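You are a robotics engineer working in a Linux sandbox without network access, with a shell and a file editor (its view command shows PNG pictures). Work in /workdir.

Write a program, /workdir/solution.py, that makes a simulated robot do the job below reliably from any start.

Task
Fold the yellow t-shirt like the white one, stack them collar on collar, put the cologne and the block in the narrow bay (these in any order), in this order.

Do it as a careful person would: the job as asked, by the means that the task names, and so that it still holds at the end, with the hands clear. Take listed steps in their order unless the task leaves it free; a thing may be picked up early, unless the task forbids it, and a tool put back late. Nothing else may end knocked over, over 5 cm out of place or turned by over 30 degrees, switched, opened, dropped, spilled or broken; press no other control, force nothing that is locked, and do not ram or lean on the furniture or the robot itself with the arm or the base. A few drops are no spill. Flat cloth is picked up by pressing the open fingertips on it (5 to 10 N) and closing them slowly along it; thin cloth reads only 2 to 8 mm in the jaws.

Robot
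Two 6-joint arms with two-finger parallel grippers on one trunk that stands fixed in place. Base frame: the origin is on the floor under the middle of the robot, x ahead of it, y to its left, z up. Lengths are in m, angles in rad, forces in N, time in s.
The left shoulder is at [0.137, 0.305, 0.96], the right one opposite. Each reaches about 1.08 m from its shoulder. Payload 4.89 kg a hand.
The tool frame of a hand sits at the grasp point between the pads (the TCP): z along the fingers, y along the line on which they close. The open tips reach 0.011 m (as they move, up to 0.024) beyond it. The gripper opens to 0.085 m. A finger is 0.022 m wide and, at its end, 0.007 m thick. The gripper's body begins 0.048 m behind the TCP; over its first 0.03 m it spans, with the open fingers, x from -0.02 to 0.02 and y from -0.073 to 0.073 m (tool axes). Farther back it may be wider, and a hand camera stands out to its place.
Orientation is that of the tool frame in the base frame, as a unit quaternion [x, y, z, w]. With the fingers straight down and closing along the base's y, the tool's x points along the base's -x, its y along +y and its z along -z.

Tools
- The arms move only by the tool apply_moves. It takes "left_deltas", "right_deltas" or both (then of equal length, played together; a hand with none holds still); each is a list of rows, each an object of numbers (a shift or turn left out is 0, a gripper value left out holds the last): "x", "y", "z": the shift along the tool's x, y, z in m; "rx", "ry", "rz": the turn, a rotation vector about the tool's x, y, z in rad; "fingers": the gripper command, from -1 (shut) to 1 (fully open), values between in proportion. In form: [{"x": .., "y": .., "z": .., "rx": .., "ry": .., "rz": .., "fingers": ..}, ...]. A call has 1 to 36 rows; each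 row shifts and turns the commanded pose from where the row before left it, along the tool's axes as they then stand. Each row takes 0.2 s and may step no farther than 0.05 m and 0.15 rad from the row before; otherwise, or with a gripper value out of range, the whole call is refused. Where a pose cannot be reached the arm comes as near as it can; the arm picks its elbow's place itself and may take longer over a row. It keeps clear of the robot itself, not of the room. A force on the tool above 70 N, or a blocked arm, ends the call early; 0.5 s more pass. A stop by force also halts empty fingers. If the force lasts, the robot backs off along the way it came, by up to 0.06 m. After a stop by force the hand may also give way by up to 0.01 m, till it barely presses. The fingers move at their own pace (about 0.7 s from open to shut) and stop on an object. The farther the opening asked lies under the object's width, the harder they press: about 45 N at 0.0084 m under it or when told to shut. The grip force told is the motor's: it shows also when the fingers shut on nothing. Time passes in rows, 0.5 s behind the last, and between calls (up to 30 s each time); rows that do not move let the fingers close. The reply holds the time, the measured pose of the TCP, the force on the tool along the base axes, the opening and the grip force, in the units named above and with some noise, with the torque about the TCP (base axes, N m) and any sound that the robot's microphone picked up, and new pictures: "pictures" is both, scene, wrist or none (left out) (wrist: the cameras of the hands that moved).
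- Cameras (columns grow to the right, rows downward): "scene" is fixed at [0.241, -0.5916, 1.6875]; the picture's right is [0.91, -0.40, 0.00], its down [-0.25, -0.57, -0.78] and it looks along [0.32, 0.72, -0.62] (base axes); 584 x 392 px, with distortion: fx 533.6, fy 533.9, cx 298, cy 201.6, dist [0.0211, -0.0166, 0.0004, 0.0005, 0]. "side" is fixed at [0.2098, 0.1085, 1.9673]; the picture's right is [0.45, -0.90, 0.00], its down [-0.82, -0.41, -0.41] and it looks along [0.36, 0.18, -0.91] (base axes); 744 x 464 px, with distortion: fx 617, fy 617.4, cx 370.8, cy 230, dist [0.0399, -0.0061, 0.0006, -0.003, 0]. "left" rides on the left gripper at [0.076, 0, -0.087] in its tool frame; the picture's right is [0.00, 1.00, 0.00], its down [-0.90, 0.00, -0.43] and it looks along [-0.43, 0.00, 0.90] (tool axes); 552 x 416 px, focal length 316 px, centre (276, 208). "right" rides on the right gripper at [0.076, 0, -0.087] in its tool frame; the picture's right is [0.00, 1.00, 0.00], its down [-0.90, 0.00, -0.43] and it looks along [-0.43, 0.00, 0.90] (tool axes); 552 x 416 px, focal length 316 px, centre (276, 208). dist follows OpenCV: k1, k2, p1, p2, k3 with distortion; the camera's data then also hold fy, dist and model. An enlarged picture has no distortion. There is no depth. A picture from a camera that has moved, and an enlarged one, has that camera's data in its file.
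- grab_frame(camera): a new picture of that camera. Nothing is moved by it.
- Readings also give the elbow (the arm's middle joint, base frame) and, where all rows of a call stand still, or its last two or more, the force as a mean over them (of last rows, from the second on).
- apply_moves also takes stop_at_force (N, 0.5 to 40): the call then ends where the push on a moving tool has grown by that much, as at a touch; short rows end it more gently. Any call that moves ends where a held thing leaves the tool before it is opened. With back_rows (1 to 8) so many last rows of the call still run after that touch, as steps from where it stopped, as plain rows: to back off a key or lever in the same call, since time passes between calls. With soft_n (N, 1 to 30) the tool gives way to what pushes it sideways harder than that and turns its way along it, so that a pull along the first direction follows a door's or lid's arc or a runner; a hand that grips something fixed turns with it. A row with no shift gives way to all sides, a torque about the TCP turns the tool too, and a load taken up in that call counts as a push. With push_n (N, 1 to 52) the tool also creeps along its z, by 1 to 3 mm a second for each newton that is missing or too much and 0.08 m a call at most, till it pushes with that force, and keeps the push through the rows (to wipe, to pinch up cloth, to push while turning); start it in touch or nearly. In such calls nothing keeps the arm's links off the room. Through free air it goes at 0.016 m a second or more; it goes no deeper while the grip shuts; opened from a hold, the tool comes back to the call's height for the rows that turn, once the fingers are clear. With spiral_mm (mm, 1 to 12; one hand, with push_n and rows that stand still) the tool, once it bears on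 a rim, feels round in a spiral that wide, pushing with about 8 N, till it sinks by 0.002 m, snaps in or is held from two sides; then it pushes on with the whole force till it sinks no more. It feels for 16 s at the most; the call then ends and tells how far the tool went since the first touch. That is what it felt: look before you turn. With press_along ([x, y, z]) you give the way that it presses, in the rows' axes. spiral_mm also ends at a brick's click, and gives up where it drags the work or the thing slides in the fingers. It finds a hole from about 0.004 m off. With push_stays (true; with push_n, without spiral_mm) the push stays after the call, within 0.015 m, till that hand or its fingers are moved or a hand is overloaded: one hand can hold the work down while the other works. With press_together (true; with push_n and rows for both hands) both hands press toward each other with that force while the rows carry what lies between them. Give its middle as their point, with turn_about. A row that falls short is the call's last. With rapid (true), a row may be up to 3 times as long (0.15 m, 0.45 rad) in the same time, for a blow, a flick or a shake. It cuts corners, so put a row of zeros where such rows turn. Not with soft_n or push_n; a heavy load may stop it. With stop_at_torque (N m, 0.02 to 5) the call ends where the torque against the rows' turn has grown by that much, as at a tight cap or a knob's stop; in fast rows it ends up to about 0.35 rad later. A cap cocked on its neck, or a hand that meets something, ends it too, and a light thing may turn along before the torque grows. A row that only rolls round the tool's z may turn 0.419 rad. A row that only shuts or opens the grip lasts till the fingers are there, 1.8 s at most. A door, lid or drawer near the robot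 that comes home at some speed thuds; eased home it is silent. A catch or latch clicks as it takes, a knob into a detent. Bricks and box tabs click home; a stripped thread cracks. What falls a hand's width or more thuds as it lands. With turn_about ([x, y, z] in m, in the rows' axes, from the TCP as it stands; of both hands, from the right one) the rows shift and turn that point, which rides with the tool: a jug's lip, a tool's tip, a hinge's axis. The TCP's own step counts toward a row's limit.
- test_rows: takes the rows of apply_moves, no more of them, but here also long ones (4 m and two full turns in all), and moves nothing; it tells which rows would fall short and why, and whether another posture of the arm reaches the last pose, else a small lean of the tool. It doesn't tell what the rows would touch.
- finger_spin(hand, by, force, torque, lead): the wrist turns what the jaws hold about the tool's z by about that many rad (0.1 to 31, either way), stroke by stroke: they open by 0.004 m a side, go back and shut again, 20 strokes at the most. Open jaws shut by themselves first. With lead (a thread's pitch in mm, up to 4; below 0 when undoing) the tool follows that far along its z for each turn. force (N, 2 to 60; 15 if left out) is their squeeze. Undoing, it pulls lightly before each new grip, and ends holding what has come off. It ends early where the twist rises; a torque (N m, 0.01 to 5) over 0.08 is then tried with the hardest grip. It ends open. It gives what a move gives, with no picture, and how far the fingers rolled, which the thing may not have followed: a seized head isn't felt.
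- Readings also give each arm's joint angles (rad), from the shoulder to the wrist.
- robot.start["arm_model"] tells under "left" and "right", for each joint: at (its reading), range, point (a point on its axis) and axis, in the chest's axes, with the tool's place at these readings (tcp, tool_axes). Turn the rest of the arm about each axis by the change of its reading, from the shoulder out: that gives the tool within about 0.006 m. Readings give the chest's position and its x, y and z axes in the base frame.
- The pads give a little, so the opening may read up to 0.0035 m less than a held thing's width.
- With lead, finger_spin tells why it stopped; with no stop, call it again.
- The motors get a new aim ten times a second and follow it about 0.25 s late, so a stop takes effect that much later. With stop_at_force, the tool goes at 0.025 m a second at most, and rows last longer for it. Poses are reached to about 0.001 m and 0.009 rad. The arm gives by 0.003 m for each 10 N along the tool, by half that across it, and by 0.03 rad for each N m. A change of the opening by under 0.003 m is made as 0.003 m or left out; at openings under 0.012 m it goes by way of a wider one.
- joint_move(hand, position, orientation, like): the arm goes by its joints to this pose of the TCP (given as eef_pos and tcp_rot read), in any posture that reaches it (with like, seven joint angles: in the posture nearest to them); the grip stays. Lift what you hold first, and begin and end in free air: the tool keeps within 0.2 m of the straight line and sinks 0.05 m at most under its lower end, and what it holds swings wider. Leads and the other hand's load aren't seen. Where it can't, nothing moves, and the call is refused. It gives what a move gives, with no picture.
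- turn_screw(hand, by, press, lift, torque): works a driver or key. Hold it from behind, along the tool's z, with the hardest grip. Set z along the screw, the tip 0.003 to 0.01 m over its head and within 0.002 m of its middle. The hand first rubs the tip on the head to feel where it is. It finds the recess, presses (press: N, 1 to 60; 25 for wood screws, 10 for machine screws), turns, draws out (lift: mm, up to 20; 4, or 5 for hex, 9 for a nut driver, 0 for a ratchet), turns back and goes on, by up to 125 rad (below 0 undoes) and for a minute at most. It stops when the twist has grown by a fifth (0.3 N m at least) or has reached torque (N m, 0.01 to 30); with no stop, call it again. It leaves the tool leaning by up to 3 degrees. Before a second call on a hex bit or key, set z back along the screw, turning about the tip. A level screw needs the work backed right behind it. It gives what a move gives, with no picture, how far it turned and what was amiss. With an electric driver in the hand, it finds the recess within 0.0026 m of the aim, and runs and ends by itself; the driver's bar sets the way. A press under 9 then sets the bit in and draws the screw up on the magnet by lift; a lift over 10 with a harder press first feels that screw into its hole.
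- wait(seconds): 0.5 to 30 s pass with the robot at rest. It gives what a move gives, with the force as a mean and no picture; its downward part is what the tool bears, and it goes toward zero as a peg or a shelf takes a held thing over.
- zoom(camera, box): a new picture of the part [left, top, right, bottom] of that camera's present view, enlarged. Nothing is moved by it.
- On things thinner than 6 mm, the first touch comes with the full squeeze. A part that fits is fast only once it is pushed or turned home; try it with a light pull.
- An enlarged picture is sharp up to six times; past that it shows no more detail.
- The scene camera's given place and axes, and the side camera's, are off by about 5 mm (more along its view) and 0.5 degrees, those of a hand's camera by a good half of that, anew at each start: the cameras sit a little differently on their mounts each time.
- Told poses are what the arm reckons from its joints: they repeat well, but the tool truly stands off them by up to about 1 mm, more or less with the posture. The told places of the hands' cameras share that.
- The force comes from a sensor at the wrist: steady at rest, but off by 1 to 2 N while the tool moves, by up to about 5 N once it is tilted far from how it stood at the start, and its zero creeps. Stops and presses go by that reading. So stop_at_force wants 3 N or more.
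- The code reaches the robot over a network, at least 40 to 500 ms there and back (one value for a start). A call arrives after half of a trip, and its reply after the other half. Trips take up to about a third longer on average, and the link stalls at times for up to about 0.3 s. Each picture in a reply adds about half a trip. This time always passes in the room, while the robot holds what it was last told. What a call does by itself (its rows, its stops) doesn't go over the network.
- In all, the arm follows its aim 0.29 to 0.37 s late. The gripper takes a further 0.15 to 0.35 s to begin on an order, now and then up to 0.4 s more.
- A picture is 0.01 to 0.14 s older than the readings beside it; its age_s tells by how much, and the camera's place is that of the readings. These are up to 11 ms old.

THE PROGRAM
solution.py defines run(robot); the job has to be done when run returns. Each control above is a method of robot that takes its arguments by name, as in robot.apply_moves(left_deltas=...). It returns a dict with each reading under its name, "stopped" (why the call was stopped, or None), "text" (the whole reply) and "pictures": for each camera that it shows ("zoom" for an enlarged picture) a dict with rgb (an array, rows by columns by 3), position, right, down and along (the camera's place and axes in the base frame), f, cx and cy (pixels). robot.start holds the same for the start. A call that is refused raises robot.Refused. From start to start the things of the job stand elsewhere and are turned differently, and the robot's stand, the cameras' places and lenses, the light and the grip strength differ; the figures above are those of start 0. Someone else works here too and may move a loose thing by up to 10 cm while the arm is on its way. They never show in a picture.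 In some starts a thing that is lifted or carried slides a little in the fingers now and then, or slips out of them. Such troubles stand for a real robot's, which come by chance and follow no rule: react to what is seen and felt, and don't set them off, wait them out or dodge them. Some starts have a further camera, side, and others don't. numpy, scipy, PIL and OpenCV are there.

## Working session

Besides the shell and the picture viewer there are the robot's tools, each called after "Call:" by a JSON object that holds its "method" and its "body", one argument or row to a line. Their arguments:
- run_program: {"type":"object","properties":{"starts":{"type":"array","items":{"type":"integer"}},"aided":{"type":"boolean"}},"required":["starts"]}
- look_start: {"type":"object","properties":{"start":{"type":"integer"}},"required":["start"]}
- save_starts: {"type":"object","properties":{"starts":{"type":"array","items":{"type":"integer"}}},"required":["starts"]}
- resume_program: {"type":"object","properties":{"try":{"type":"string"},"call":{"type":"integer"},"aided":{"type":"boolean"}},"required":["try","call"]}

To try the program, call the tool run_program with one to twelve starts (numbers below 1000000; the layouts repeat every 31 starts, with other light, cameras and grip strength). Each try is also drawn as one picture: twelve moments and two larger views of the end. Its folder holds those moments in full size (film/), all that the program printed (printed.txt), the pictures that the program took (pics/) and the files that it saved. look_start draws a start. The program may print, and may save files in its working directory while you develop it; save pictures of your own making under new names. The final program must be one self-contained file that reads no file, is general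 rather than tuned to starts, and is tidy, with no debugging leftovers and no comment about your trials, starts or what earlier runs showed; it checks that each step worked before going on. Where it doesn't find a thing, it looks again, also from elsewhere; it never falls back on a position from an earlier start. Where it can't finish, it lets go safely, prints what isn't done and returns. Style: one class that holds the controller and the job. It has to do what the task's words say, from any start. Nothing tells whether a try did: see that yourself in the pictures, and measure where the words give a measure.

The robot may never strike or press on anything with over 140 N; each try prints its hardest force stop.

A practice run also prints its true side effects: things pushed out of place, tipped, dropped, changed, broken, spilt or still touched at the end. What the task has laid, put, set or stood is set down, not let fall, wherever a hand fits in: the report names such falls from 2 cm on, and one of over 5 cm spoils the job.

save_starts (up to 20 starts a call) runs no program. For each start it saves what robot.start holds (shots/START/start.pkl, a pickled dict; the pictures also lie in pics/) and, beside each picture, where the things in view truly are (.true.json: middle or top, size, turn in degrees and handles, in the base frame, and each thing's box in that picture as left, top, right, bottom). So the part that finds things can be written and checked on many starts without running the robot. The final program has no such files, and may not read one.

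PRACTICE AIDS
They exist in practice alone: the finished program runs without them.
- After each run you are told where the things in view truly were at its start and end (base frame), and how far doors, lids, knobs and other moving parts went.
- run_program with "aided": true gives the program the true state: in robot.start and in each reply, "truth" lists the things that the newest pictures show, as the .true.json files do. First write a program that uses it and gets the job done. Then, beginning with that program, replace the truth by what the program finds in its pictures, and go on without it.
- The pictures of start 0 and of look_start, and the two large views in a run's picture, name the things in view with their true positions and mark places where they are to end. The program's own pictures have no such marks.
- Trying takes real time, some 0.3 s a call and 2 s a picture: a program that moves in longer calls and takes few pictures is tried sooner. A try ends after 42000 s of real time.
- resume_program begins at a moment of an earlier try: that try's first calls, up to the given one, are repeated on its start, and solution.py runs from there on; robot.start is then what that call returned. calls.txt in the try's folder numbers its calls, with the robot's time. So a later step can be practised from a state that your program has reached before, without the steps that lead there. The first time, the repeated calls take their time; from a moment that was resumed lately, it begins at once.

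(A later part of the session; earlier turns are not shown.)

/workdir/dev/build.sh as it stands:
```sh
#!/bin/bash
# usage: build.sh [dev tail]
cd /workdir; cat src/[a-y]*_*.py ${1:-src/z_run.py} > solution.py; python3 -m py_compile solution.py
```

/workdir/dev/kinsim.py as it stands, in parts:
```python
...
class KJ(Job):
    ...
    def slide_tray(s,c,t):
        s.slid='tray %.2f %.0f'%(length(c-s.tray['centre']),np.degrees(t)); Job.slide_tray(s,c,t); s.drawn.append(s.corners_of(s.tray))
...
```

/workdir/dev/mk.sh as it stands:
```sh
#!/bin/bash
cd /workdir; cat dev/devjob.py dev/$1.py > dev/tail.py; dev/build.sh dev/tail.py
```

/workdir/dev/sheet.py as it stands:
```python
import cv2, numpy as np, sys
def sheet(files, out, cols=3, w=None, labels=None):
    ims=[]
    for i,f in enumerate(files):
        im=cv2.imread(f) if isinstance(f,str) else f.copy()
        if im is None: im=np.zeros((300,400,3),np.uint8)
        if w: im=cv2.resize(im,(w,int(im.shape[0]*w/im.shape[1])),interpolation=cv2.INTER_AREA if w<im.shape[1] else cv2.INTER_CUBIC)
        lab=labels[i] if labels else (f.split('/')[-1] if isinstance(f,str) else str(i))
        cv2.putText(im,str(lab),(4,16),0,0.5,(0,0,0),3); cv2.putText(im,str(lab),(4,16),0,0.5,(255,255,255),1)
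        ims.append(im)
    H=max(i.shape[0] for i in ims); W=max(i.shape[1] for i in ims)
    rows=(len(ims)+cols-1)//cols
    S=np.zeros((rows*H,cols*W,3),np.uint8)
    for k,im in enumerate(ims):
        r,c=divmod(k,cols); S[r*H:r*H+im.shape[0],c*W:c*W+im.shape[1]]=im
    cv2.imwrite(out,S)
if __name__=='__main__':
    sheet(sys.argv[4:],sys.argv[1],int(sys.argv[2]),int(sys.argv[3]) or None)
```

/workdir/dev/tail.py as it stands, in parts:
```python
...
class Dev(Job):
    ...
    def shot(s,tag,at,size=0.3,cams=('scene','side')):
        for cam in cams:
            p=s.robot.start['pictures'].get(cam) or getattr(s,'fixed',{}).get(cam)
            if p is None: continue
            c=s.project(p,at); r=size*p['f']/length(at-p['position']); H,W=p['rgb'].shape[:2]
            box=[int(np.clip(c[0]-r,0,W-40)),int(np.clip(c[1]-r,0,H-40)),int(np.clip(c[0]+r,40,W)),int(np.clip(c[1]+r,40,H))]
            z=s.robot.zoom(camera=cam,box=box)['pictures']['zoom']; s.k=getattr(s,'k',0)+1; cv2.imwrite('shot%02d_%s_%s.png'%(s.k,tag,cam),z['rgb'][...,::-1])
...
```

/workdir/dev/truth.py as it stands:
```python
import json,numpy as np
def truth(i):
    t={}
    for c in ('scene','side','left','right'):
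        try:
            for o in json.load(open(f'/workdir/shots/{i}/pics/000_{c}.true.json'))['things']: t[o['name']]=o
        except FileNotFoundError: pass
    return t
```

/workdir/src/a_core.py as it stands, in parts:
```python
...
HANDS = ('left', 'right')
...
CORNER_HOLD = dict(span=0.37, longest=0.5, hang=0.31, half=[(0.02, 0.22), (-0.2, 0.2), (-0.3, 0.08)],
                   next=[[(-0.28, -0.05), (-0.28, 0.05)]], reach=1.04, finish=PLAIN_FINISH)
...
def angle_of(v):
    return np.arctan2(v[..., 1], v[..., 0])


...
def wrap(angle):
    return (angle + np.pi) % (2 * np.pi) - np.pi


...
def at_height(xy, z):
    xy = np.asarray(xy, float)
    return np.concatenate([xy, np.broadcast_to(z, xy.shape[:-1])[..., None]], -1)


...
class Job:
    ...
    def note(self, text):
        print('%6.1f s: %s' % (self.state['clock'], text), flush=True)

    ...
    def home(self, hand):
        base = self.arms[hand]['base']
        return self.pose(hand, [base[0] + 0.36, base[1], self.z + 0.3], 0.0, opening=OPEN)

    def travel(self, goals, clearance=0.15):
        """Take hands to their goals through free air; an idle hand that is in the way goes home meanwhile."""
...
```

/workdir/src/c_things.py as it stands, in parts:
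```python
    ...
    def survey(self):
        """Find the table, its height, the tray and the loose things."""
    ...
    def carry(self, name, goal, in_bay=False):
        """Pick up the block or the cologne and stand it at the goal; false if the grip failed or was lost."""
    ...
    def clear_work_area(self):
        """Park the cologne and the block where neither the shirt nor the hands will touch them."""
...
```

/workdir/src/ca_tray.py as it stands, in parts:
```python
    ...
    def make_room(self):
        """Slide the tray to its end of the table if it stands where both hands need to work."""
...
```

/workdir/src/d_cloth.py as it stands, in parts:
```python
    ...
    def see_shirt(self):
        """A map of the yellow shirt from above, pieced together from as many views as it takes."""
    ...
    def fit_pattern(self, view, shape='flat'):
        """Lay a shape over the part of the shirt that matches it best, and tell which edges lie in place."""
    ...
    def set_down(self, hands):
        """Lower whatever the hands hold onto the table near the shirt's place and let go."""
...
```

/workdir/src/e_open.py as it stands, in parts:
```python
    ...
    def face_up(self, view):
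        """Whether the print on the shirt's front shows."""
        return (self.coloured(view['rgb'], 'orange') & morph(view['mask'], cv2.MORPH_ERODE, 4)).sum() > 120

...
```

View /workdir/start0/pics/000_side.png

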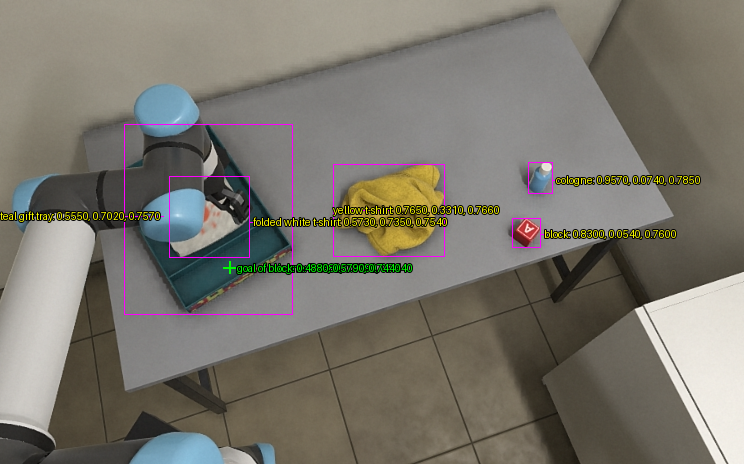

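```bash
cd /workdir; cat > dev/e13.py <<'EOF'
def run(robot):
    import os; S=int(os.getcwd().split('start')[-1])
    j=Dev(robot)
    if S in (0,3,5,12):
        spread=j.spread
        j.spread=lambda poses,hold,side=None,thickness=0.008: spread(poses,hold,-1 if hold is CORNER_HOLD else side,thickness)
    j.survey(); j.see_shirt(); j.make_room(); j.clear_work_area()
    def look(shape='flat'):
        v=j.see_shirt(); F=j.fit_pattern(v,shape); j.note('%s score %.2f up %d'%(shape,F['score'],j.face_up(v))); return v,F
    def tried(f,*a):
        try: return f(*a)
        except Slipped:
            j.note('SLIPPED'); j.film=(); j.set_down(HANDS); return False
    for _ in range(4):
        if tried(j.shake_out,j.see_shirt()): break
    done=0; flipped=False
    for _ in range(5):
        v,F=look()
        if F['score']>.55 and j.face_up(v) and v['area']>.112: break
        if F['score']<.2: tried(j.shake_out,v); continue
        if flipped:
            if tried(j.hang_by_hem,v,F): flipped=False; done+=1
            continue
        if done and j.face_up(v) and F['score']>.4 and v['area']>.105: break
        flip=not j.face_up(v)
        if tried(j.hang_by_shoulders,v,F,0.15,flip): flipped=flip; done+=1
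    for _ in range(3):
        if tried(j.fold_in_half,v,F): break
        v,F=look()
    v,F=look('halved')
    for _ in range(3):
        j.film=(7,1,2,3,4,5)
        if tried(j.fold_onto_pile,v,F): break
        v,F=look('halved')
    look('folded'); j.shot('end',at_height(j.pile['centre'],j.z+0.04),0.2)
    if j.tray_home:
        j.slide_tray(j.tray_home['centre'],wrap(angle_of(j.tray_home['along'])-angle_of(j.tray['along'])))
    for name,sign in (('cologne',1),('block',-1)):
        j.note('carry %s %s'%(name,j.carry(name,j.bay['centre']+sign*0.05*j.bay['along'],True)))
    j.travel({h:j.home(h) for h in HANDS})
EOF
dev/mk.sh e13
```

```text
(no output)
```

Call:
{"method": "run_program", "body": {
  "starts": [6,0,4,3,2,1],
  "aided": true
}}

```text
start 6: the program ran to its end; ended at 356 s after 143 calls; force stops 0; side effects: none; picture: runs/017_start6/film.png
truly, at the start (base frame, m): yellow t-shirt middle [0.803, -0.299, 0.766], its own corners (two of the hem, then the upper outer ends) [[0.818, -0.31, 0.741], [0.8, -0.246, 0.741], [0.788, -0.206, 0.745], [0.848, -0.387, 0.741]], the middle of its top edge [0.831, -0.188, 0.741], 24% lying open; cologne middle [0.855, -0.52, 0.785], turned -45.0 degrees; narrow bay top [0.653, 0.126, 0.744], turned -1.0 degrees; block middle [0.898, -0.608, 0.76], turned -113.0 degrees; ball of jute twine middle [0.21, -0.88, 0.837], turned -162.0 degrees; teal gift tray middle [0.793, 0.124, 0.757], turned -91.0 degrees; folded white t-shirt middle [0.83, 0.124, 0.754], turned -91.0 degrees
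truly, at the end (base frame, m): yellow t-shirt middle [0.821, 0.12, 0.78], its own corners (two of the hem, then the upper outer ends) [[0.886, 0.096, 0.778], [0.894, 0.12, 0.776], [0.848, 0.138, 0.771], [0.865, 0.049, 0.766]], the middle of its top edge [0.941, 0.129, 0.766], 25% lying open; cologne middle [0.78, -0.16, 0.758], turned -94.0 degrees; narrow bay top [0.653, 0.125, 0.744], turned -1.0 degrees; block middle [0.649, 0.082, 0.764], turned -91.0 degrees

start 0: the program ran to its end; ended at 542 s after 200 calls; force stops 0; side effects: none; picture: runs/017_start0/film.png
truly, at the start (base frame, m): yellow t-shirt middle [0.765, 0.331, 0.766], its own corners (two of the hem, then the upper outer ends) [[0.784, 0.334, 0.741], [0.726, 0.368, 0.741], [0.69, 0.389, 0.745], [0.858, 0.299, 0.741]], the middle of its top edge [0.709, 0.432, 0.741], 24% lying open; cologne middle [0.957, 0.074, 0.785], turned 121.0 degrees; narrow bay top [0.488, 0.579, 0.744], turned 61.0 degrees; block middle [0.83, 0.054, 0.76], turned 76.0 degrees; teal gift tray middle [0.555, 0.702, 0.757], turned -29.0 degrees; folded white t-shirt middle [0.573, 0.735, 0.754], turned -29.0 degrees; toy car middle [0.615, -0.629, 0.831], turned -126.0 degrees; box lid middle [0.459, -0.785, 0.897], turned -135.0 degrees; ball of jute twine middle [0.771, -0.474, 0.837], turned -117.0 degrees; gift box middle [0.459, -0.785, 0.848], turned -135.0 degrees
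truly, at the end (base frame, m): yellow t-shirt middle [0.539, 0.729, 0.781], its own corners (two of the hem, then the upper outer ends) [[0.529, 0.677, 0.792], [0.477, 0.764, 0.78], [0.507, 0.773, 0.766], [0.58, 0.774, 0.769]], the middle of its top edge [0.666, 0.817, 0.763], 26% lying open; cologne middle [0.443, 0.607, 0.789], turned -158.0 degrees; narrow bay top [0.488, 0.58, 0.744], turned 61.0 degrees; block middle [0.53, 0.558, 0.764], turned 60.0 degrees; toy car middle [0.615, -0.629, 0.831], turned -126.0 degrees; ball of jute twine middle [0.771, -0.474, 0.837], turned -117.0 degrees; gift box middle [0.459, -0.785, 0.848], turned -135.0 degrees; teal gift tray middle [0.557, 0.702, 0.757], turned -29.0 degrees

start 4: the program crashed; ended at 420 s after 165 calls; force stops 0; side effects: none; picture: runs/017_start4/film.png
truly, at the start (base frame, m): yellow t-shirt middle [0.735, -0.361, 0.766], its own corners (two of the hem, then the upper outer ends) [[0.753, -0.366, 0.741], [0.713, -0.312, 0.741], [0.688, -0.279, 0.745], [0.808, -0.427, 0.741]], the middle of its top edge [0.722, -0.247, 0.741], 24% lying open; cologne middle [0.953, -0.48, 0.785], turned 9.0 degrees; narrow bay top [0.639, 0.096, 0.744], turned -4.0 degrees; block middle [0.678, -0.736, 0.76], turned -150.0 degrees; teal gift tray middle [0.779, 0.087, 0.757], turned -94.0 degrees; folded white t-shirt middle [0.817, 0.085, 0.754], turned -94.0 degrees
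truly, at the end (base frame, m): yellow t-shirt middle [0.765, 0.076, 0.778], its own corners (two of the hem, then the upper outer ends) [[0.72, -0.017, 0.752], [0.64, 0.138, 0.746], [0.819, 0.106, 0.783], [0.837, -0.004, 0.766]], the middle of its top edge [0.923, 0.076, 0.766], 29% lying open; cologne middle [0.616, 0.153, 0.791], turned 5.0 degrees; narrow bay top [0.639, 0.096, 0.744], turned -4.0 degrees; block middle [0.678, -0.736, 0.76], turned -150.0 degrees; folded white t-shirt middle [0.817, 0.085, 0.754], turned -94.0 degrees; teal gift tray middle [0.779, 0.087, 0.757], turned -94.0 degrees
Traceback (most recent call last):
  File "solution.py", line 1695, in run
    j.note('carry %s %s'%(name,j.carry(name,j.bay['centre']+sign*0.05*j.bay['along'],True)))
                               ~~~~~~~^^^^^^^^^^^^^^^^^^^^^^^^^^^^^^^^^^^^^^^^^^^^^^^^^^^^
  File "solution.py", line 831, in carry
    self.find_thing(name)
    ~~~~~~~~~~~~~~~^^^^^^
  File "solution.py", line 757, in find_thing
    raise Failed('the %s was not found standing on the table' % name)
<run_path>.Failed: the block was not found standing on the table

start 3: the program crashed; ended at 419 s after 178 calls; force stops 0; side effects: none; picture: runs/017_start3/film.png
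truly, at the start (base frame, m): yellow t-shirt middle [0.656, 0.36, 0.766], its own corners (two of the hem, then the upper outer ends) [[0.675, 0.364, 0.741], [0.615, 0.394, 0.741], [0.577, 0.413, 0.745], [0.751, 0.334, 0.741]], the middle of its top edge [0.594, 0.457, 0.741], 24% lying open; cologne middle [0.712, 0.202, 0.785], turned 88.0 degrees; narrow bay top [0.32, 0.626, 0.744], turned 39.0 degrees; block middle [0.86, 0.076, 0.76], turned 57.0 degrees; toy car middle [0.58, -0.594, 0.831], turned -126.0 degrees; teal gift tray middle [0.429, 0.713, 0.757], turned -51.0 degrees; folded white t-shirt middle [0.458, 0.737, 0.754], turned -51.0 degrees; ball of jute twine middle [0.735, -0.439, 0.837], turned -117.0 degrees; box lid middle [0.424, -0.75, 0.897], turned -135.0 degrees; gift box middle [0.424, -0.75, 0.848], turned -135.0 degrees
truly, at the end (base frame, m): yellow t-shirt middle [0.843, 0.22, 0.748], its own corners (two of the hem, then the upper outer ends) [[0.864, 0.373, 0.742], [0.918, 0.099, 0.741], [0.913, 0.058, 0.741], [0.877, 0.414, 0.75]], the middle of its top edge [0.97, 0.234, 0.743], 55% lying open; cologne middle [0.66, 0.689, 0.77], turned 133.0 degrees; narrow bay top [0.32, 0.626, 0.744], turned 39.0 degrees; block middle [0.787, 0.812, 0.76], turned 119.0 degrees; toy car middle [0.58, -0.594, 0.831], turned -126.0 degrees; box lid middle [0.424, -0.75, 0.897], turned -135.0 degrees; ball of jute twine middle [0.735, -0.439, 0.837], turned -117.0 degrees; gift box middle [0.424, -0.75, 0.848], turned -135.0 degrees
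Traceback (most recent call last):
  File "solution.py", line 1689, in run
    if tried(j.fold_onto_pile,v,F): break
       ~~~~~^^^^^^^^^^^^^^^^^^^^^^
  File "solution.py", line 1667, in tried
    try: return f(*a)
                ~^^^^
  File "solution.py", line 1568, in fold_onto_pile
    plan = self.plan_stack(fit)
  File "solution.py", line 1562, in plan_stack
    raise Failed('the tray cannot be brought within reach of both hands')
<run_path>.Failed: the tray cannot be brought within reach of both hands

start 2: the program ran to its end; ended at 454 s after 164 calls; force stops 0; side effects: none; picture: runs/017_start2/film.png
truly, at the start (base frame, m): yellow t-shirt middle [0.8, -0.295, 0.766], its own corners (two of the hem, then the upper outer ends) [[0.816, -0.284, 0.741], [0.749, -0.28, 0.741], [0.707, -0.278, 0.745], [0.898, -0.281, 0.741]], the middle of its top edge [0.704, -0.231, 0.741], 24% lying open; cologne middle [0.903, -0.535, 0.785], turned -105.0 degrees; narrow bay top [0.58, -0.099, 0.744], turned 64.0 degrees; block middle [1.014, -0.369, 0.76], turned 32.0 degrees; folded white t-shirt middle [0.659, 0.06, 0.754], turned -26.0 degrees; teal gift tray middle [0.642, 0.026, 0.757], turned -26.0 degrees
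truly, at the end (base frame, m): yellow t-shirt middle [0.661, 0.055, 0.78], its own corners (two of the hem, then the upper outer ends) [[0.707, 0.137, 0.771], [0.715, 0.112, 0.771], [0.653, 0.107, 0.773], [0.725, 0.046, 0.766]], the middle of its top edge [0.7, 0.16, 0.777], 25% lying open; cologne middle [0.53, -0.073, 0.789], turned -28.0 degrees; narrow bay top [0.576, -0.096, 0.744], turned 63.0 degrees; block middle [0.619, -0.117, 0.764], turned 63.0 degrees

start 1: the program crashed; ended at 309 s after 125 calls; force stops 0; side effects: none; picture: runs/017_start1/film.png
truly, at the start (base frame, m): yellow t-shirt middle [0.727, 0.442, 0.766], its own corners (two of the hem, then the upper outer ends) [[0.744, 0.45, 0.741], [0.68, 0.468, 0.741], [0.639, 0.478, 0.745], [0.826, 0.436, 0.741]], the middle of its top edge [0.647, 0.525, 0.741], 24% lying open; cologne middle [0.762, 0.131, 0.785], turned -74.0 degrees; narrow bay top [0.327, 0.565, 0.744], turned 47.0 degrees; block middle [0.852, 0.305, 0.76], turned 10.0 degrees; toy car middle [0.544, -0.559, 0.831], turned -126.0 degrees; folded white t-shirt middle [0.448, 0.695, 0.754], turned -43.0 degrees; teal gift tray middle [0.423, 0.667, 0.757], turned -43.0 degrees; box lid middle [0.389, -0.714, 0.897], turned -135.0 degrees; ball of jute twine middle [0.7, -0.403, 0.837], turned -117.0 degrees; gift box middle [0.389, -0.714, 0.848], turned -135.0 degrees
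truly, at the end (base frame, m): yellow t-shirt middle [0.702, 0.4, 0.76], its own corners (two of the hem, then the upper outer ends) [[0.715, 0.372, 0.742], [0.804, 0.367, 0.747], [0.749, 0.353, 0.741], [0.673, 0.487, 0.741]], the middle of its top edge [0.836, 0.398, 0.742], 27% lying open; cologne middle [0.653, 0.773, 0.785], turned -23.0 degrees; narrow bay top [0.327, 0.565, 0.744], turned 47.0 degrees; block middle [0.814, 0.794, 0.76], turned 37.0 degrees; toy car middle [0.544, -0.559, 0.831], turned -126.0 degrees; box lid middle [0.389, -0.714, 0.897], turned -135.0 degrees; ball of jute twine middle [0.7, -0.403, 0.837], turned -117.0 degrees; gift box middle [0.389, -0.714, 0.848], turned -135.0 degrees
Traceback (most recent call last):
  File "solution.py", line 1689, in run
    if tried(j.fold_onto_pile,v,F): break
       ~~~~~^^^^^^^^^^^^^^^^^^^^^^
  File "solution.py", line 1667, in tried
    try: return f(*a)
                ~^^^^
  File "solution.py", line 1568, in fold_onto_pile
    plan = self.plan_stack(fit)
  File "solution.py", line 1562, in plan_stack
    raise Failed('the tray cannot be brought within reach of both hands')
<run_path>.Failed: the tray cannot be brought within reach of both hands
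```

```bash
cd /workdir; for s in 6 0 4 3 2 1; do echo "== $s"; cat runs/017_start$s/log.txt | cut -c1-150; done
```

```text
== 6
   20|  13 the table is 0.739 m high
   30|  24   see01 area 0.0355 (0.24, 0.813) call 14
   30|  63 parking the block
   69|  84 parking the cologne
   92| 102   see02 area 0.0353 (0.24, 0.813) call 37
   92| 102 hanging the shirt by two corners
  107| 192   pinch l z5 t0.2 w4 F2 r z5 t0.0 w3 F2
  114| 260 the shirt hangs 0.38 m wide
  130| 346   see03 area 0.0924 (0.61, 0.779) call 51
  130| 346 flat score 0.30 up 1
  130| 346 hanging the shirt by its shoulders
  152| 492   pinch l z8 t0.5 w2 F-0 r z8 t0.4 w4 F3
  158| 533 the shirt hangs 0.29 m wide
  176| 598   see04 area 0.1338 (0.88, 0.769) call 68
  176| 599 flat score 0.48 up 1
  176| 599 folding the shirt in two
  198| 706   pinch l z4 t0.0 w3 F2 r z3 t0.0 w4 F2
  203| 751 the shirt hangs 0.29 m wide
  215| 833   see05 area 0.0800 (0.52, 0.775) call 79
  215| 833 halved score 0.54 up 1
  221| 838 sliding the tray
  238| 852 folding the sides under and laying the shirt on the white one
  254| 972   pinch l z6 t0.0 w3 F2 r z5 t0.0 w4 F4
  284|1266   see06 area 0.0417 (0.26, 0.807) call 111
  284|1266 folded score 0.63 up 1
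  288|1269 sliding the tray
  318|1321 STOP stopped in row 20 (right hand): the held thing left the tool; the commanded pose is now the measured one
  326|1323 carry cologne False
  352|1342 carry block True
== 0
   16|  11 the table is 0.740 m high
   27|  20   see01 area 0.0350 (0.24, 0.813) call 14
   27|  55 parking the cologne
   66|  79 parking the block
   98| 103   see02 area 0.0351 (0.24, 0.813) call 37
   98| 103 hanging the shirt by two corners
  116| 233   pinch l z5 t0.0 w4 F2 r z4 t0.2 w4 F3
  125| 320 the shirt hangs 0.37 m wide
  142| 436   see03 area 0.0883 (0.6, 0.774) call 51
  142| 436 flat score 0.28 up 1
  142| 436 hanging the shirt by its shoulders
  160| 561   pinch l z5 t0.0 w5 F1 r z9 t0.7 w3 F2
  167| 629 the shirt hangs 0.35 m wide
  182| 745   see04 area 0.0931 (0.62, 0.777) call 65
  182| 745 flat score 0.28 up 1
  182| 745 hanging the shirt by its shoulders
  201| 885   pinch l z7 t0.0 w2 F1 r z4 t0.2 w4 F4
  205| 920 SLIPPED
  216| 989   see05 area 0.0279 (0.18, 0.821) call 75
  216| 989 flat score 0.10 up 1
  216| 989 hanging the shirt by two corners
  234|1183   pinch l z7 t0.0 w4 F1 r z5 t0.3 w4 F3
  239|1260 the shirt hangs 0.14 m wide
  253|1352   see06 area 0.0613 (0.42, 0.793) call 86
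  253|1352 flat score 0.23 up 1
  253|1352 hanging the shirt by its shoulders
  275|1508   pinch l z7 t0.0 w0 F1 r z3 t0.1 w4 F3
  275|1508 SLIPPED
  282|1532   see07 area 0.0617 (0.42, 0.792) call 94
  282|1533 flat score 0.22 up 1
  282|1533 hanging the shirt by its shoulders
  299|1649   pinch l z7 t0.0 w2 F1 r z4 t0.1 w6 F4
  305|1705 the shirt hangs 0.16 m wide
  313|1767 folding the shirt in two
  330|1865   pinch l z3 t0.0 w2 F2 r z8 t0.6 w0 F2
  330|1865 SLIPPED
  340|1891   see08 area 0.0856 (0.57, 0.782) call 113
  340|1891 flat score 0.30 up 1
  340|1891 folding the shirt in two
  340|1891 pulling the shirt within reach of both hands
  350|1947   pinch l z5 t0.0 w3 F3
  362|2004   see09 area 0.0944 (0.64, 0.773) call 124
  362|2004 flat score 0.23 up 1
  362|2004 folding the shirt in two
  387|2140   pinch l z3 t0.0 w3 F2 r z9 t0.7 w3 F1
  394|2200 the shirt hangs 0.27 m wide
  406|2248   see10 area 0.0808 (0.54, 0.773) call 135
  406|2248 halved score 0.18 up 1
  412|2252 sliding the tray
  436|2274 folding the sides under and laying the shirt on the white one
  453|2381   pinch l z4 t0.0 w4 F2 r z4 t0.0 w4 F3
  475|2559   see11 area 0.0427 (0.26, 0.818) call 167
  475|2559 folded score 0.32 up 1
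  479|2562 sliding the tray
  518|2630 carry cologne True
  539|2644 carry block True
== 4
   17|  11 the table is 0.740 m high
   24|  18   see01 area 0.0345 (0.24, 0.813) call 12
   24|  57 parking the cologne
   63|  81   see02 area 0.0345 (0.24, 0.813) call 25
   63|  81 hanging the shirt by two corners
   78| 167   pinch l z3 t0.2 w4 F2 r z5 t0.0 w4 F3
   86| 252 the shirt hangs 0.37 m wide
  102| 343   see03 area 0.0912 (0.62, 0.775) call 39
  102| 343 flat score 0.31 up 1
  102| 343 hanging the shirt by its shoulders
  128| 569   pinch l z7 t0.7 w3 F2 r z7 t0.2 w4 F4
  133| 625 the shirt hangs 0.34 m wide
  148| 700   see04 area 0.1050 (0.71, 0.774) call 53
  148| 700 flat score 0.34 up 1
  148| 700 hanging the shirt by its shoulders
  166| 822   pinch l z8 t0.6 w4 F1 r z4 t0.0 w2 F3
  166| 862 STOP stopped in row 12 (right hand): the held thing left the tool; the commanded pose is now the measured one
  170| 862 SLIPPED
  180| 925   see05 area 0.0232 (0.16, 0.835) call 63
  180| 925 flat score 0.12 up 1
  180| 925 hanging the shirt by two corners
  203|1161   pinch l z7 t0.0 w3 F3 r z4 t0.2 w4 F3
  213|1271 the shirt hangs 0.44 m wide
  228|1347   see06 area 0.0777 (0.53, 0.775) call 77
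  228|1347 flat score 0.24 up 1
  228|1347 hanging the shirt by its shoulders
  249|1480   pinch l z4 t0.4 w3 F4 r z3 t0.0 w4 F3
  255|1527 the shirt hangs 0.29 m wide
  274|1591   see07 area 0.1352 (0.9, 0.765) call 94
  274|1591 flat score 0.53 up 1
  274|1591 folding the shirt in two
  295|1692   pinch l z2 t0.1 w4 F3 r z3 t0.1 w3 F2
  300|1733 the shirt hangs 0.29 m wide
  312|1795   see08 area 0.0806 (0.54, 0.771) call 105
  312|1795 halved score 0.62 up 1
  312|1796 folding the sides under and laying the shirt on the white one
  331|1938   pinch l z4 t0.0 w3 F3 r z5 t0.0 w3 F3
  360|2149   see09 area 0.0462 (0.29, 0.821) call 127
  360|2149 folded score 0.34 up 1
  388|2212 carry cologne True
== 3
   18|  11 the table is 0.740 m high
   26|  18   see01 area 0.0356 (0.24, 0.813) call 12
   26|  47 parking the block
   65|  72 parking the cologne
   79|  87 STOP stopped in row 24 (left hand): the held thing left the tool; the commanded pose is now the measured one
   95|  95 parking the cologne
  144| 128 parking the cologne
  193| 160 parking the cologne
  248| 196   see02 area 0.0355 (0.24, 0.813) call 122
  248| 196 hanging the shirt by two corners
  264| 292   pinch l z5 t0.0 w4 F3 r z4 t0.0 w4 F2
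  273| 400 the shirt hangs 0.38 m wide
  295| 511   see03 area 0.0929 (0.62, 0.771) call 139
  295| 511 flat score 0.33 up 1
  295| 511 hanging the shirt by its shoulders
  315| 627   pinch l z4 t0.0 w3 F3 r z8 t0.7 w4 F2
  321| 681 the shirt hangs 0.27 m wide
  338| 755   see04 area 0.1272 (0.84, 0.775) call 153
  338| 755 flat score 0.36 up 1
  338| 755 hanging the shirt by its shoulders
  358| 889   pinch l z5 t0.2 w4 F2 r z7 t0.6 w3 F3
  364| 945 the shirt hangs 0.27 m wide
  382|1029   see05 area 0.1293 (0.84, 0.768) call 167
  382|1030 flat score 0.48 up 1
  382|1030 folding the shirt in two
  398|1116   pinch l z3 t0.0 w4 F3 r z3 t0.0 w4 F2
  403|1170 the shirt hangs 0.30 m wide
  417|1273   see06 area 0.0827 (0.55, 0.776) call 178
  417|1273 halved score 0.40 up 1
== 2
   22|  14 the table is 0.740 m high
   30|  23   see01 area 0.0352 (0.24, 0.813) call 13
   30|  64 parking the cologne
   72|  88 parking the block
  102| 110   see02 area 0.0351 (0.24, 0.813) call 36
  102| 110 hanging the shirt by two corners
  102| 110 pulling the shirt within reach of both hands
  117| 198   pinch r z3 t0.0 w4 F3
  125| 243   see03 area 0.0409 (0.28, 0.802) call 44
  125| 243 hanging the shirt by two corners
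  145| 347   pinch l z3 t0.1 w4 F1 r z4 t0.2 w4 F4
  155| 437 the shirt hangs 0.33 m wide
  172| 522   see04 area 0.1040 (0.7, 0.785) call 58
  172| 522 flat score 0.22 up 1
  172| 522 hanging the shirt by its shoulders
  191| 633   pinch l z6 t0.5 w4 F1 r z2 t0.0 w3 F2
  198| 699 the shirt hangs 0.26 m wide
  213| 776   see05 area 0.1172 (0.78, 0.766) call 72
  213| 776 flat score 0.33 up 1
  213| 776 hanging the shirt by its shoulders
  232| 900   pinch l z7 t0.6 w4 F3 r z2 t0.0 w4 F3
  238| 946 the shirt hangs 0.24 m wide
  254|1028   see06 area 0.1270 (0.84, 0.768) call 86
  254|1028 flat score 0.43 up 1
  254|1028 folding the shirt in two
  275|1207   pinch l z2 t0.0 w3 F3 r z3 t0.0 w4 F3
  280|1258 the shirt hangs 0.29 m wide
  292|1324   see07 area 0.0737 (0.49, 0.772) call 97
  292|1324 halved score 0.48 up 1
  298|1328 sliding the tray
  323|1346 folding the sides under and laying the shirt on the white one
  339|1483   pinch l z5 t0.1 w2 F2 r z5 t0.0 w6 F5
  371|1760   see08 area 0.0409 (0.25, 0.801) call 130
  371|1760 folded score 0.67 up 1
  375|1763 sliding the tray
  423|1833 carry cologne True
  450|1866 carry block True
== 1
   16|  11 the table is 0.740 m high
   23|  17   see01 area 0.0349 (0.24, 0.813) call 12
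   23|  50 parking the cologne
   60|  74 parking the block
   87|  94   see02 area 0.0348 (0.24, 0.813) call 35
   87|  94 hanging the shirt by two corners
  102| 185   pinch l z5 t0.0 w4 F2 r z8 t0.5 w4 F4
  110| 271 the shirt hangs 0.38 m wide
  125| 347   see03 area 0.1054 (0.7, 0.773) call 49
  125| 347 flat score 0.36 up 0
  125| 347 hanging the shirt by its shoulders
  140| 428   pinch l z4 t0.0 w4 F3 r z9 t0.7 w3 F3
  145| 478 the shirt hangs 0.27 m wide
  160| 554   see04 area 0.1035 (0.68, 0.78) call 63
  160| 554 flat score 0.44 up 0
  160| 554 hanging the shirt by its hem
  174| 610   pinch l z2 t0.0 w4 F0 r z8 t0.5 w4 F2
  179| 651 the shirt hangs 0.26 m wide
  197| 752   see05 area 0.1338 (0.89, 0.778) call 77
  197| 752 flat score 0.52 up 1
  197| 752 folding the shirt in two
  215| 889   pinch l z2 t0.0 w4 F2 r z3 t0.0 w4 F3
  220| 934 the shirt hangs 0.29 m wide
  232| 995   see06 area 0.0755 (0.51, 0.771) call 88
  232| 995 halved score 0.50 up 1
  237| 999 sliding the tray
  270|1020 folding the sides under and laying the shirt on the white one
  286|1178   pinch l z5 t0.0 w4 F2 r z7 t0.3 w4 F2
  294|1264 SLIPPED
  308|1324   see07 area 0.0385 (0.27, 0.806) call 125
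  308|1324 halved score 0.20 up 1
```

```bash
cd /workdir/dev; cat shots.py rows.py strip.py lib.py t_own.py
```

```text
from lib import *
# usage: shots.py px cols run...
px,cols=int(sys.argv[1]),int(sys.argv[2]); ims=[];labs=[]
for r in sys.argv[3:]:
    for f in sorted(glob.glob(f'/workdir/runs/{r}/shot*.png')):
        im=cv2.imread(f); s=px/max(im.shape[:2]); im=cv2.resize(im,None,fx=s,fy=s,interpolation=cv2.INTER_AREA); o=np.zeros((px,px,3),np.uint8); o[:im.shape[0],:im.shape[1]]=im[:px,:px]; ims.append(o); labs.append(f.split('/')[-1][4:-4])
    for f in sorted(glob.glob(f'/workdir/runs/{r}/see*.pkl')):
        j,v,d=loadsee(f); im=bgr(v['rgb']*190/np.median(v['rgb'][v['mask']][:,0])); y=d['truth']
        ims.append(cropsee(j,v,im,max(0.36,np.ptp(v['outline'],axis=0).max()+0.05),px)); labs.append(f[-6:-4]+(' %.2f %.0f'%(y['lies_open'],1000*(y['top_z']-.74)) if y else ''))
sheet(ims,'/workdir/view/a.png',cols,labels=labs)
from lib import *
import re
# usage: rows.py run first px starts...
run,first,px=sys.argv[1],int(sys.argv[2]),int(sys.argv[3]); R=[]
for s in sys.argv[4:]:
    row=[]
    for f in sorted(glob.glob(f'/workdir/runs/{run}_start{s}/see*.pkl'))[first-1:]:
        j,v,d=loadsee(f); im=bgr(v['rgb']*190/np.median(v['rgb'][v['mask']][:,0])); y=d['truth']
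        for pts,col in d.get('marks',[]): poly(j,im,v['grid'],np.array(pts),col,False,2)
        im=cropsee(j,v,im,0.6,px); cv2.putText(im,'%s/%s %s'%(s,f[-6:-4],y['lies_open'] if y else ''),(3,14),0,.5,(255,0,0),1); row.append(im)
    R.append(row)
n=max(map(len,R)); cv2.imwrite('/workdir/view/a.png',np.hstack([np.vstack(r+[np.zeros((px,px,3),np.uint8)]*(n-len(r))) for r in R]))
from lib import *
import re
# usage: strip.py px cols size dir_or_files...
px,cols,size=int(sys.argv[1]),int(sys.argv[2]),float(sys.argv[3]); ims=[];labs=[]
for a in sys.argv[4:]:
    for f in sorted(glob.glob('/workdir/runs/'+a+('.pkl' if '/' in a else '/see*.pkl'))):
        j,v,d=loadsee(f); im=bgr(v['rgb']*190/np.median(v['rgb'][v['mask']][:,0])); y=d['truth']
        for pts,col in d.get('marks',[]): poly(j,im,v['grid'],np.array(pts),col,False,1)
        ims.append(cropsee(j,v,im,size,px)); labs.append(re.sub(r'.*runs/|start|see|.pkl','',f)+(' %.2f %.0f'%(y['lies_open'],1000*(y['top_z']-.74)) if y else ''))
sheet(ims,'/workdir/view/a.png',cols,labels=labs)
import glob,pickle,sys,time,json
sys.path.insert(0,'/workdir/dev')
from sheet import sheet
from truth import truth
exec(''.join(open(f).read() for f in sorted(glob.glob('/workdir/src/[a-y]*_*.py'))))
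np.set_printoptions(precision=3,suppress=True,linewidth=220)
class Fake:
    def __init__(s,i): s.start=pickle.load(open(f'/workdir/shots/{i}/start.pkl','rb'))
def bgr(a): return np.clip(a,0,255).astype(np.uint8)[...,::-1].copy()
def poly(j,im,grid,pts,col,closed=True,t=1): cv2.polylines(im,[np.round(j.cell_of(grid,pts)).astype(np.int32)],closed,col,t)
def boxpts(b): return b['centre']+np.array([[1,1],[1,-1],[-1,-1],[-1,1]])*b['size']/2@np.array([b['along'],left_of(b['along'])])
def tablepts(t): return t['corner']+np.array([[0,0],[1,0],[1,1],[0,1]])*t['size']@t['axes']
def loadpic(f):
    d=json.load(open(f[:-4]+'.json')); p={k:(np.array(v) if isinstance(v,list) else v) for k,v in d.items()}
    p['rgb']=cv2.imread(f)[...,::-1].copy(); h,w=p['rgb'].shape[:2]; fr=np.ones((h,w),bool)
    if f.endswith(('left.png','right.png')): fr[255:,:175]=False; fr[255:,385:]=False
    p['free']=fr; return p
def loadsee(f):
    d=pickle.load(open(f,'rb')); n=d['rgb'].shape[0]; grid=Job.grid(d['centre'],n*MAP_STEP+1e-6,MAP_STEP); mask=np.unpackbits(d['mask'])[:n*n].reshape(n,n)>0
    o=max(cv2.findContours(mask.astype(np.uint8),cv2.RETR_EXTERNAL,cv2.CHAIN_APPROX_NONE)[0],key=len)
    v=dict(grid=grid,rgb=d['rgb'].astype(np.float32),mask=mask,outline=Job.place_of(grid,o[:,0]),area=mask.sum()*1e-6)
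    import re; j=Job(Fake(int(re.search(r'start(\d+)',f).group(1))%31))
    for k in('table','tray','pile','things','z'): setattr(j,k,d[k])
    v=j.describe(grid,v['rgb'],mask); j.shirt_at=grid[mask].mean(0); j.shirt_outline=v['outline'][::8]
    return j,v,d
def cropsee(j,v,im,size=0.6,out=None):
    c=j.cell_of(v['grid'],(v['outline'].min(0)+v['outline'].max(0))/2); n=int(size*1000); r=cv2.getRectSubPix(im,(n,n),(float(c[0]),float(c[1])))
    return cv2.resize(r,(out,out),interpolation=cv2.INTER_AREA) if out else r
from lib import *
for a in sys.argv[1:]:
    f,fold=a.split(':'); j,v,d=loadsee('/workdir/runs/'+f+'.pkl'); y=d['truth']
    if fold=='p': o=j.pile['centre']; A=np.array([j.pile['along'],left_of(j.pile['along'])])
    else: F=j.fit_pattern(v,eval(fold)); o,A=F['origin'],F['axes']
    P=np.array(y['own_corners']+[y['neck']]); print(f,' '.join(str(np.r_[(p[:2]-o)@A.T,p[2]-.74].round(3)) for p in P))
```

```bash
cd /workdir/dev; python3 rows.py 017 3 250 6 4 3 2 1
```

```text
(no output)
```

View /workdir/view/a.png

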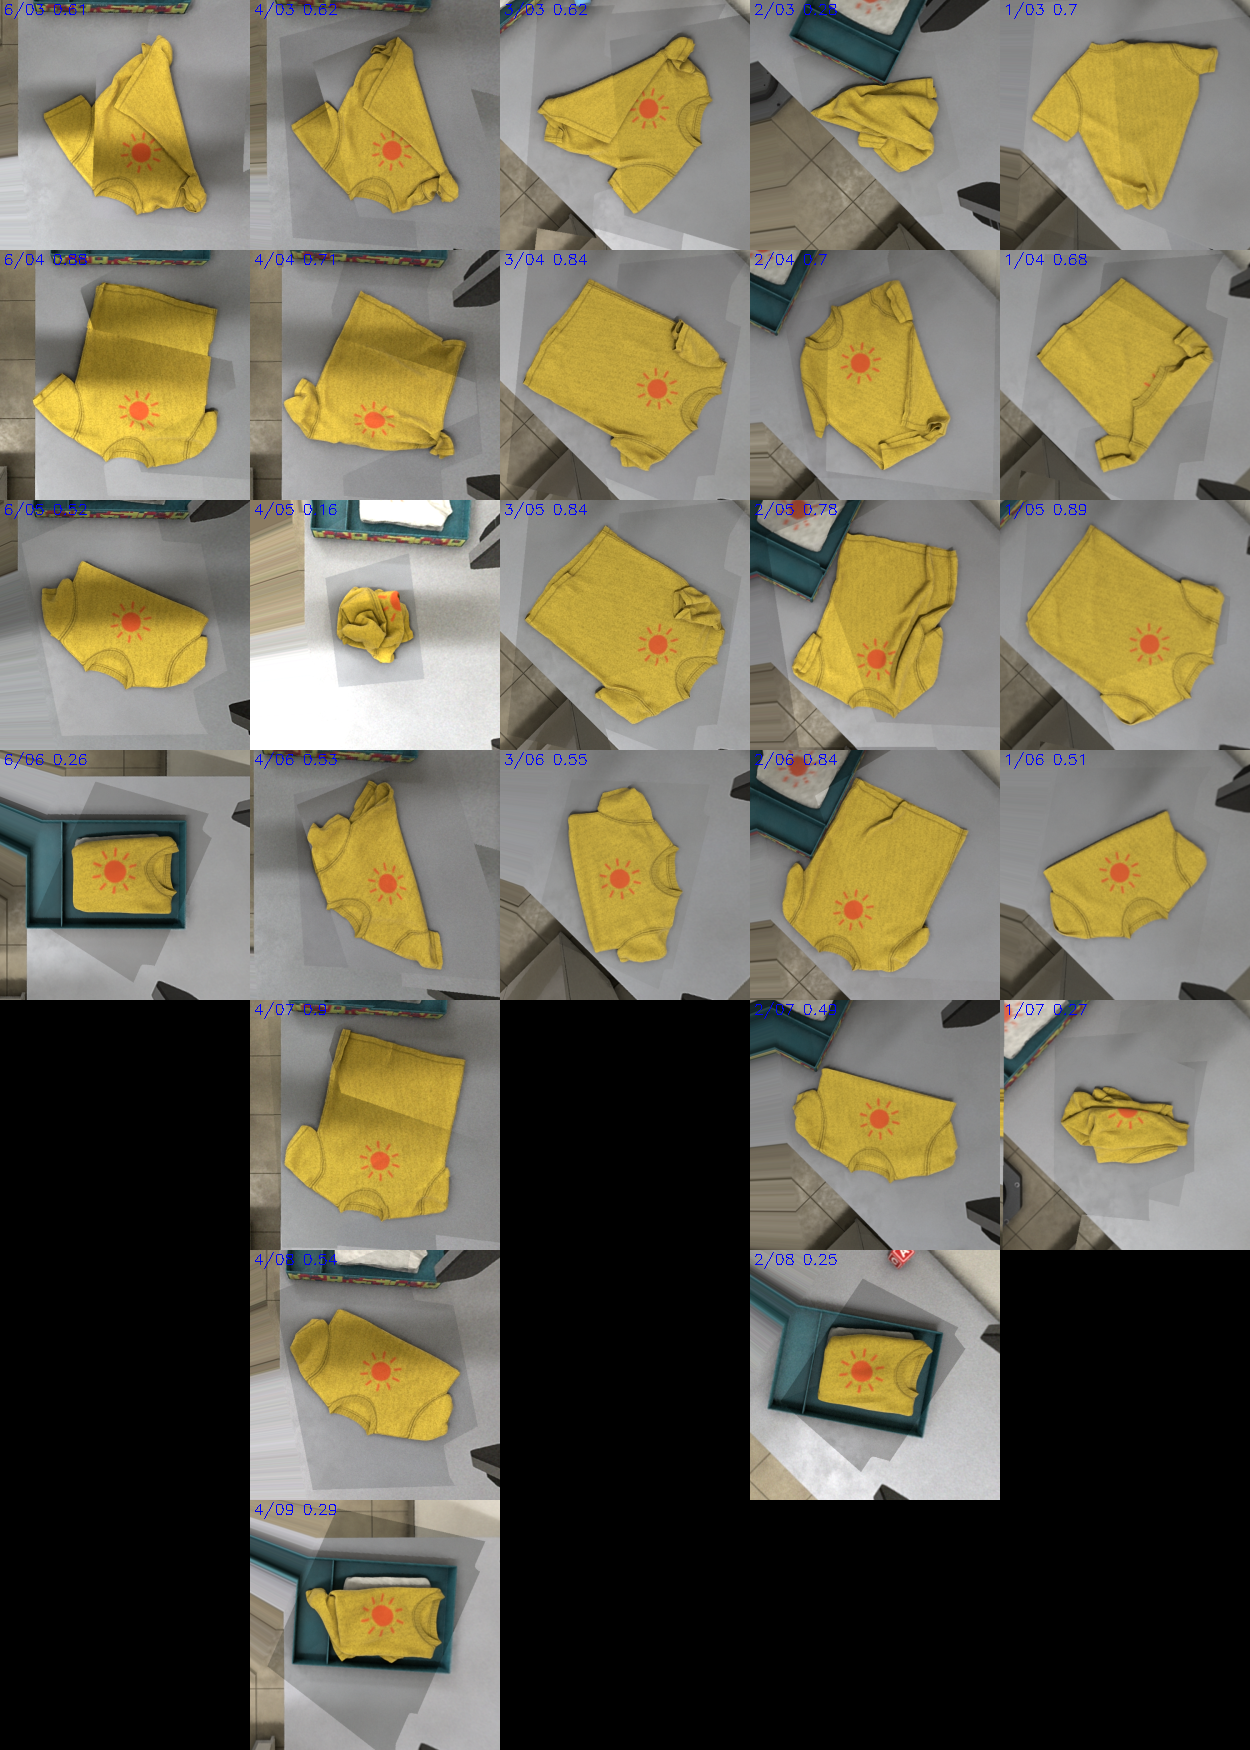

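```bash
cd /workdir/dev; cat > shots2.py <<'EOF'
from lib import *
px,cols=int(sys.argv[1]),int(sys.argv[2]); ims=[];labs=[]
for r in sys.argv[3:]:
    for f in sorted(glob.glob(f'/workdir/runs/{r}/shot*.png')):
        im=cv2.imread(f); s=px/max(im.shape[:2]); im=cv2.resize(im,None,fx=s,fy=s,interpolation=cv2.INTER_AREA); o=np.zeros((px,px,3),np.uint8); o[:im.shape[0],:im.shape[1]]=im[:px,:px]; ims.append(o); labs.append(r[-2:]+' '+f.split('/')[-1][4:-4])
    while len(ims)%cols: ims.append(np.zeros((px,px,3),np.uint8)); labs.append('')
sheet(ims,'/workdir/view/a.png',cols,labels=labs)
EOF
python3 shots2.py 330 4 017_start6 017_start4; python3 t_own.py 017_start6/see06:p 017_start4/see09:p 017_start2/see08:p
```

```text
017_start6/see06 [ 0.057 -0.032  0.038] [ 0.065 -0.01   0.036] [0.02  0.01  0.031] [ 0.035 -0.08   0.026] [ 0.112 -0.     0.027]
017_start4/see09 [-0.084 -0.106  0.012] [-0.176  0.045  0.006] [0.01  0.02  0.043] [ 0.033 -0.089  0.026] [ 0.116 -0.005  0.026]
017_start2/see08 [ 0.094 -0.012  0.031] [ 0.074 -0.032  0.031] [0.043 0.023 0.034] [ 0.02  -0.069  0.026] [0.111 0.004 0.037]
```

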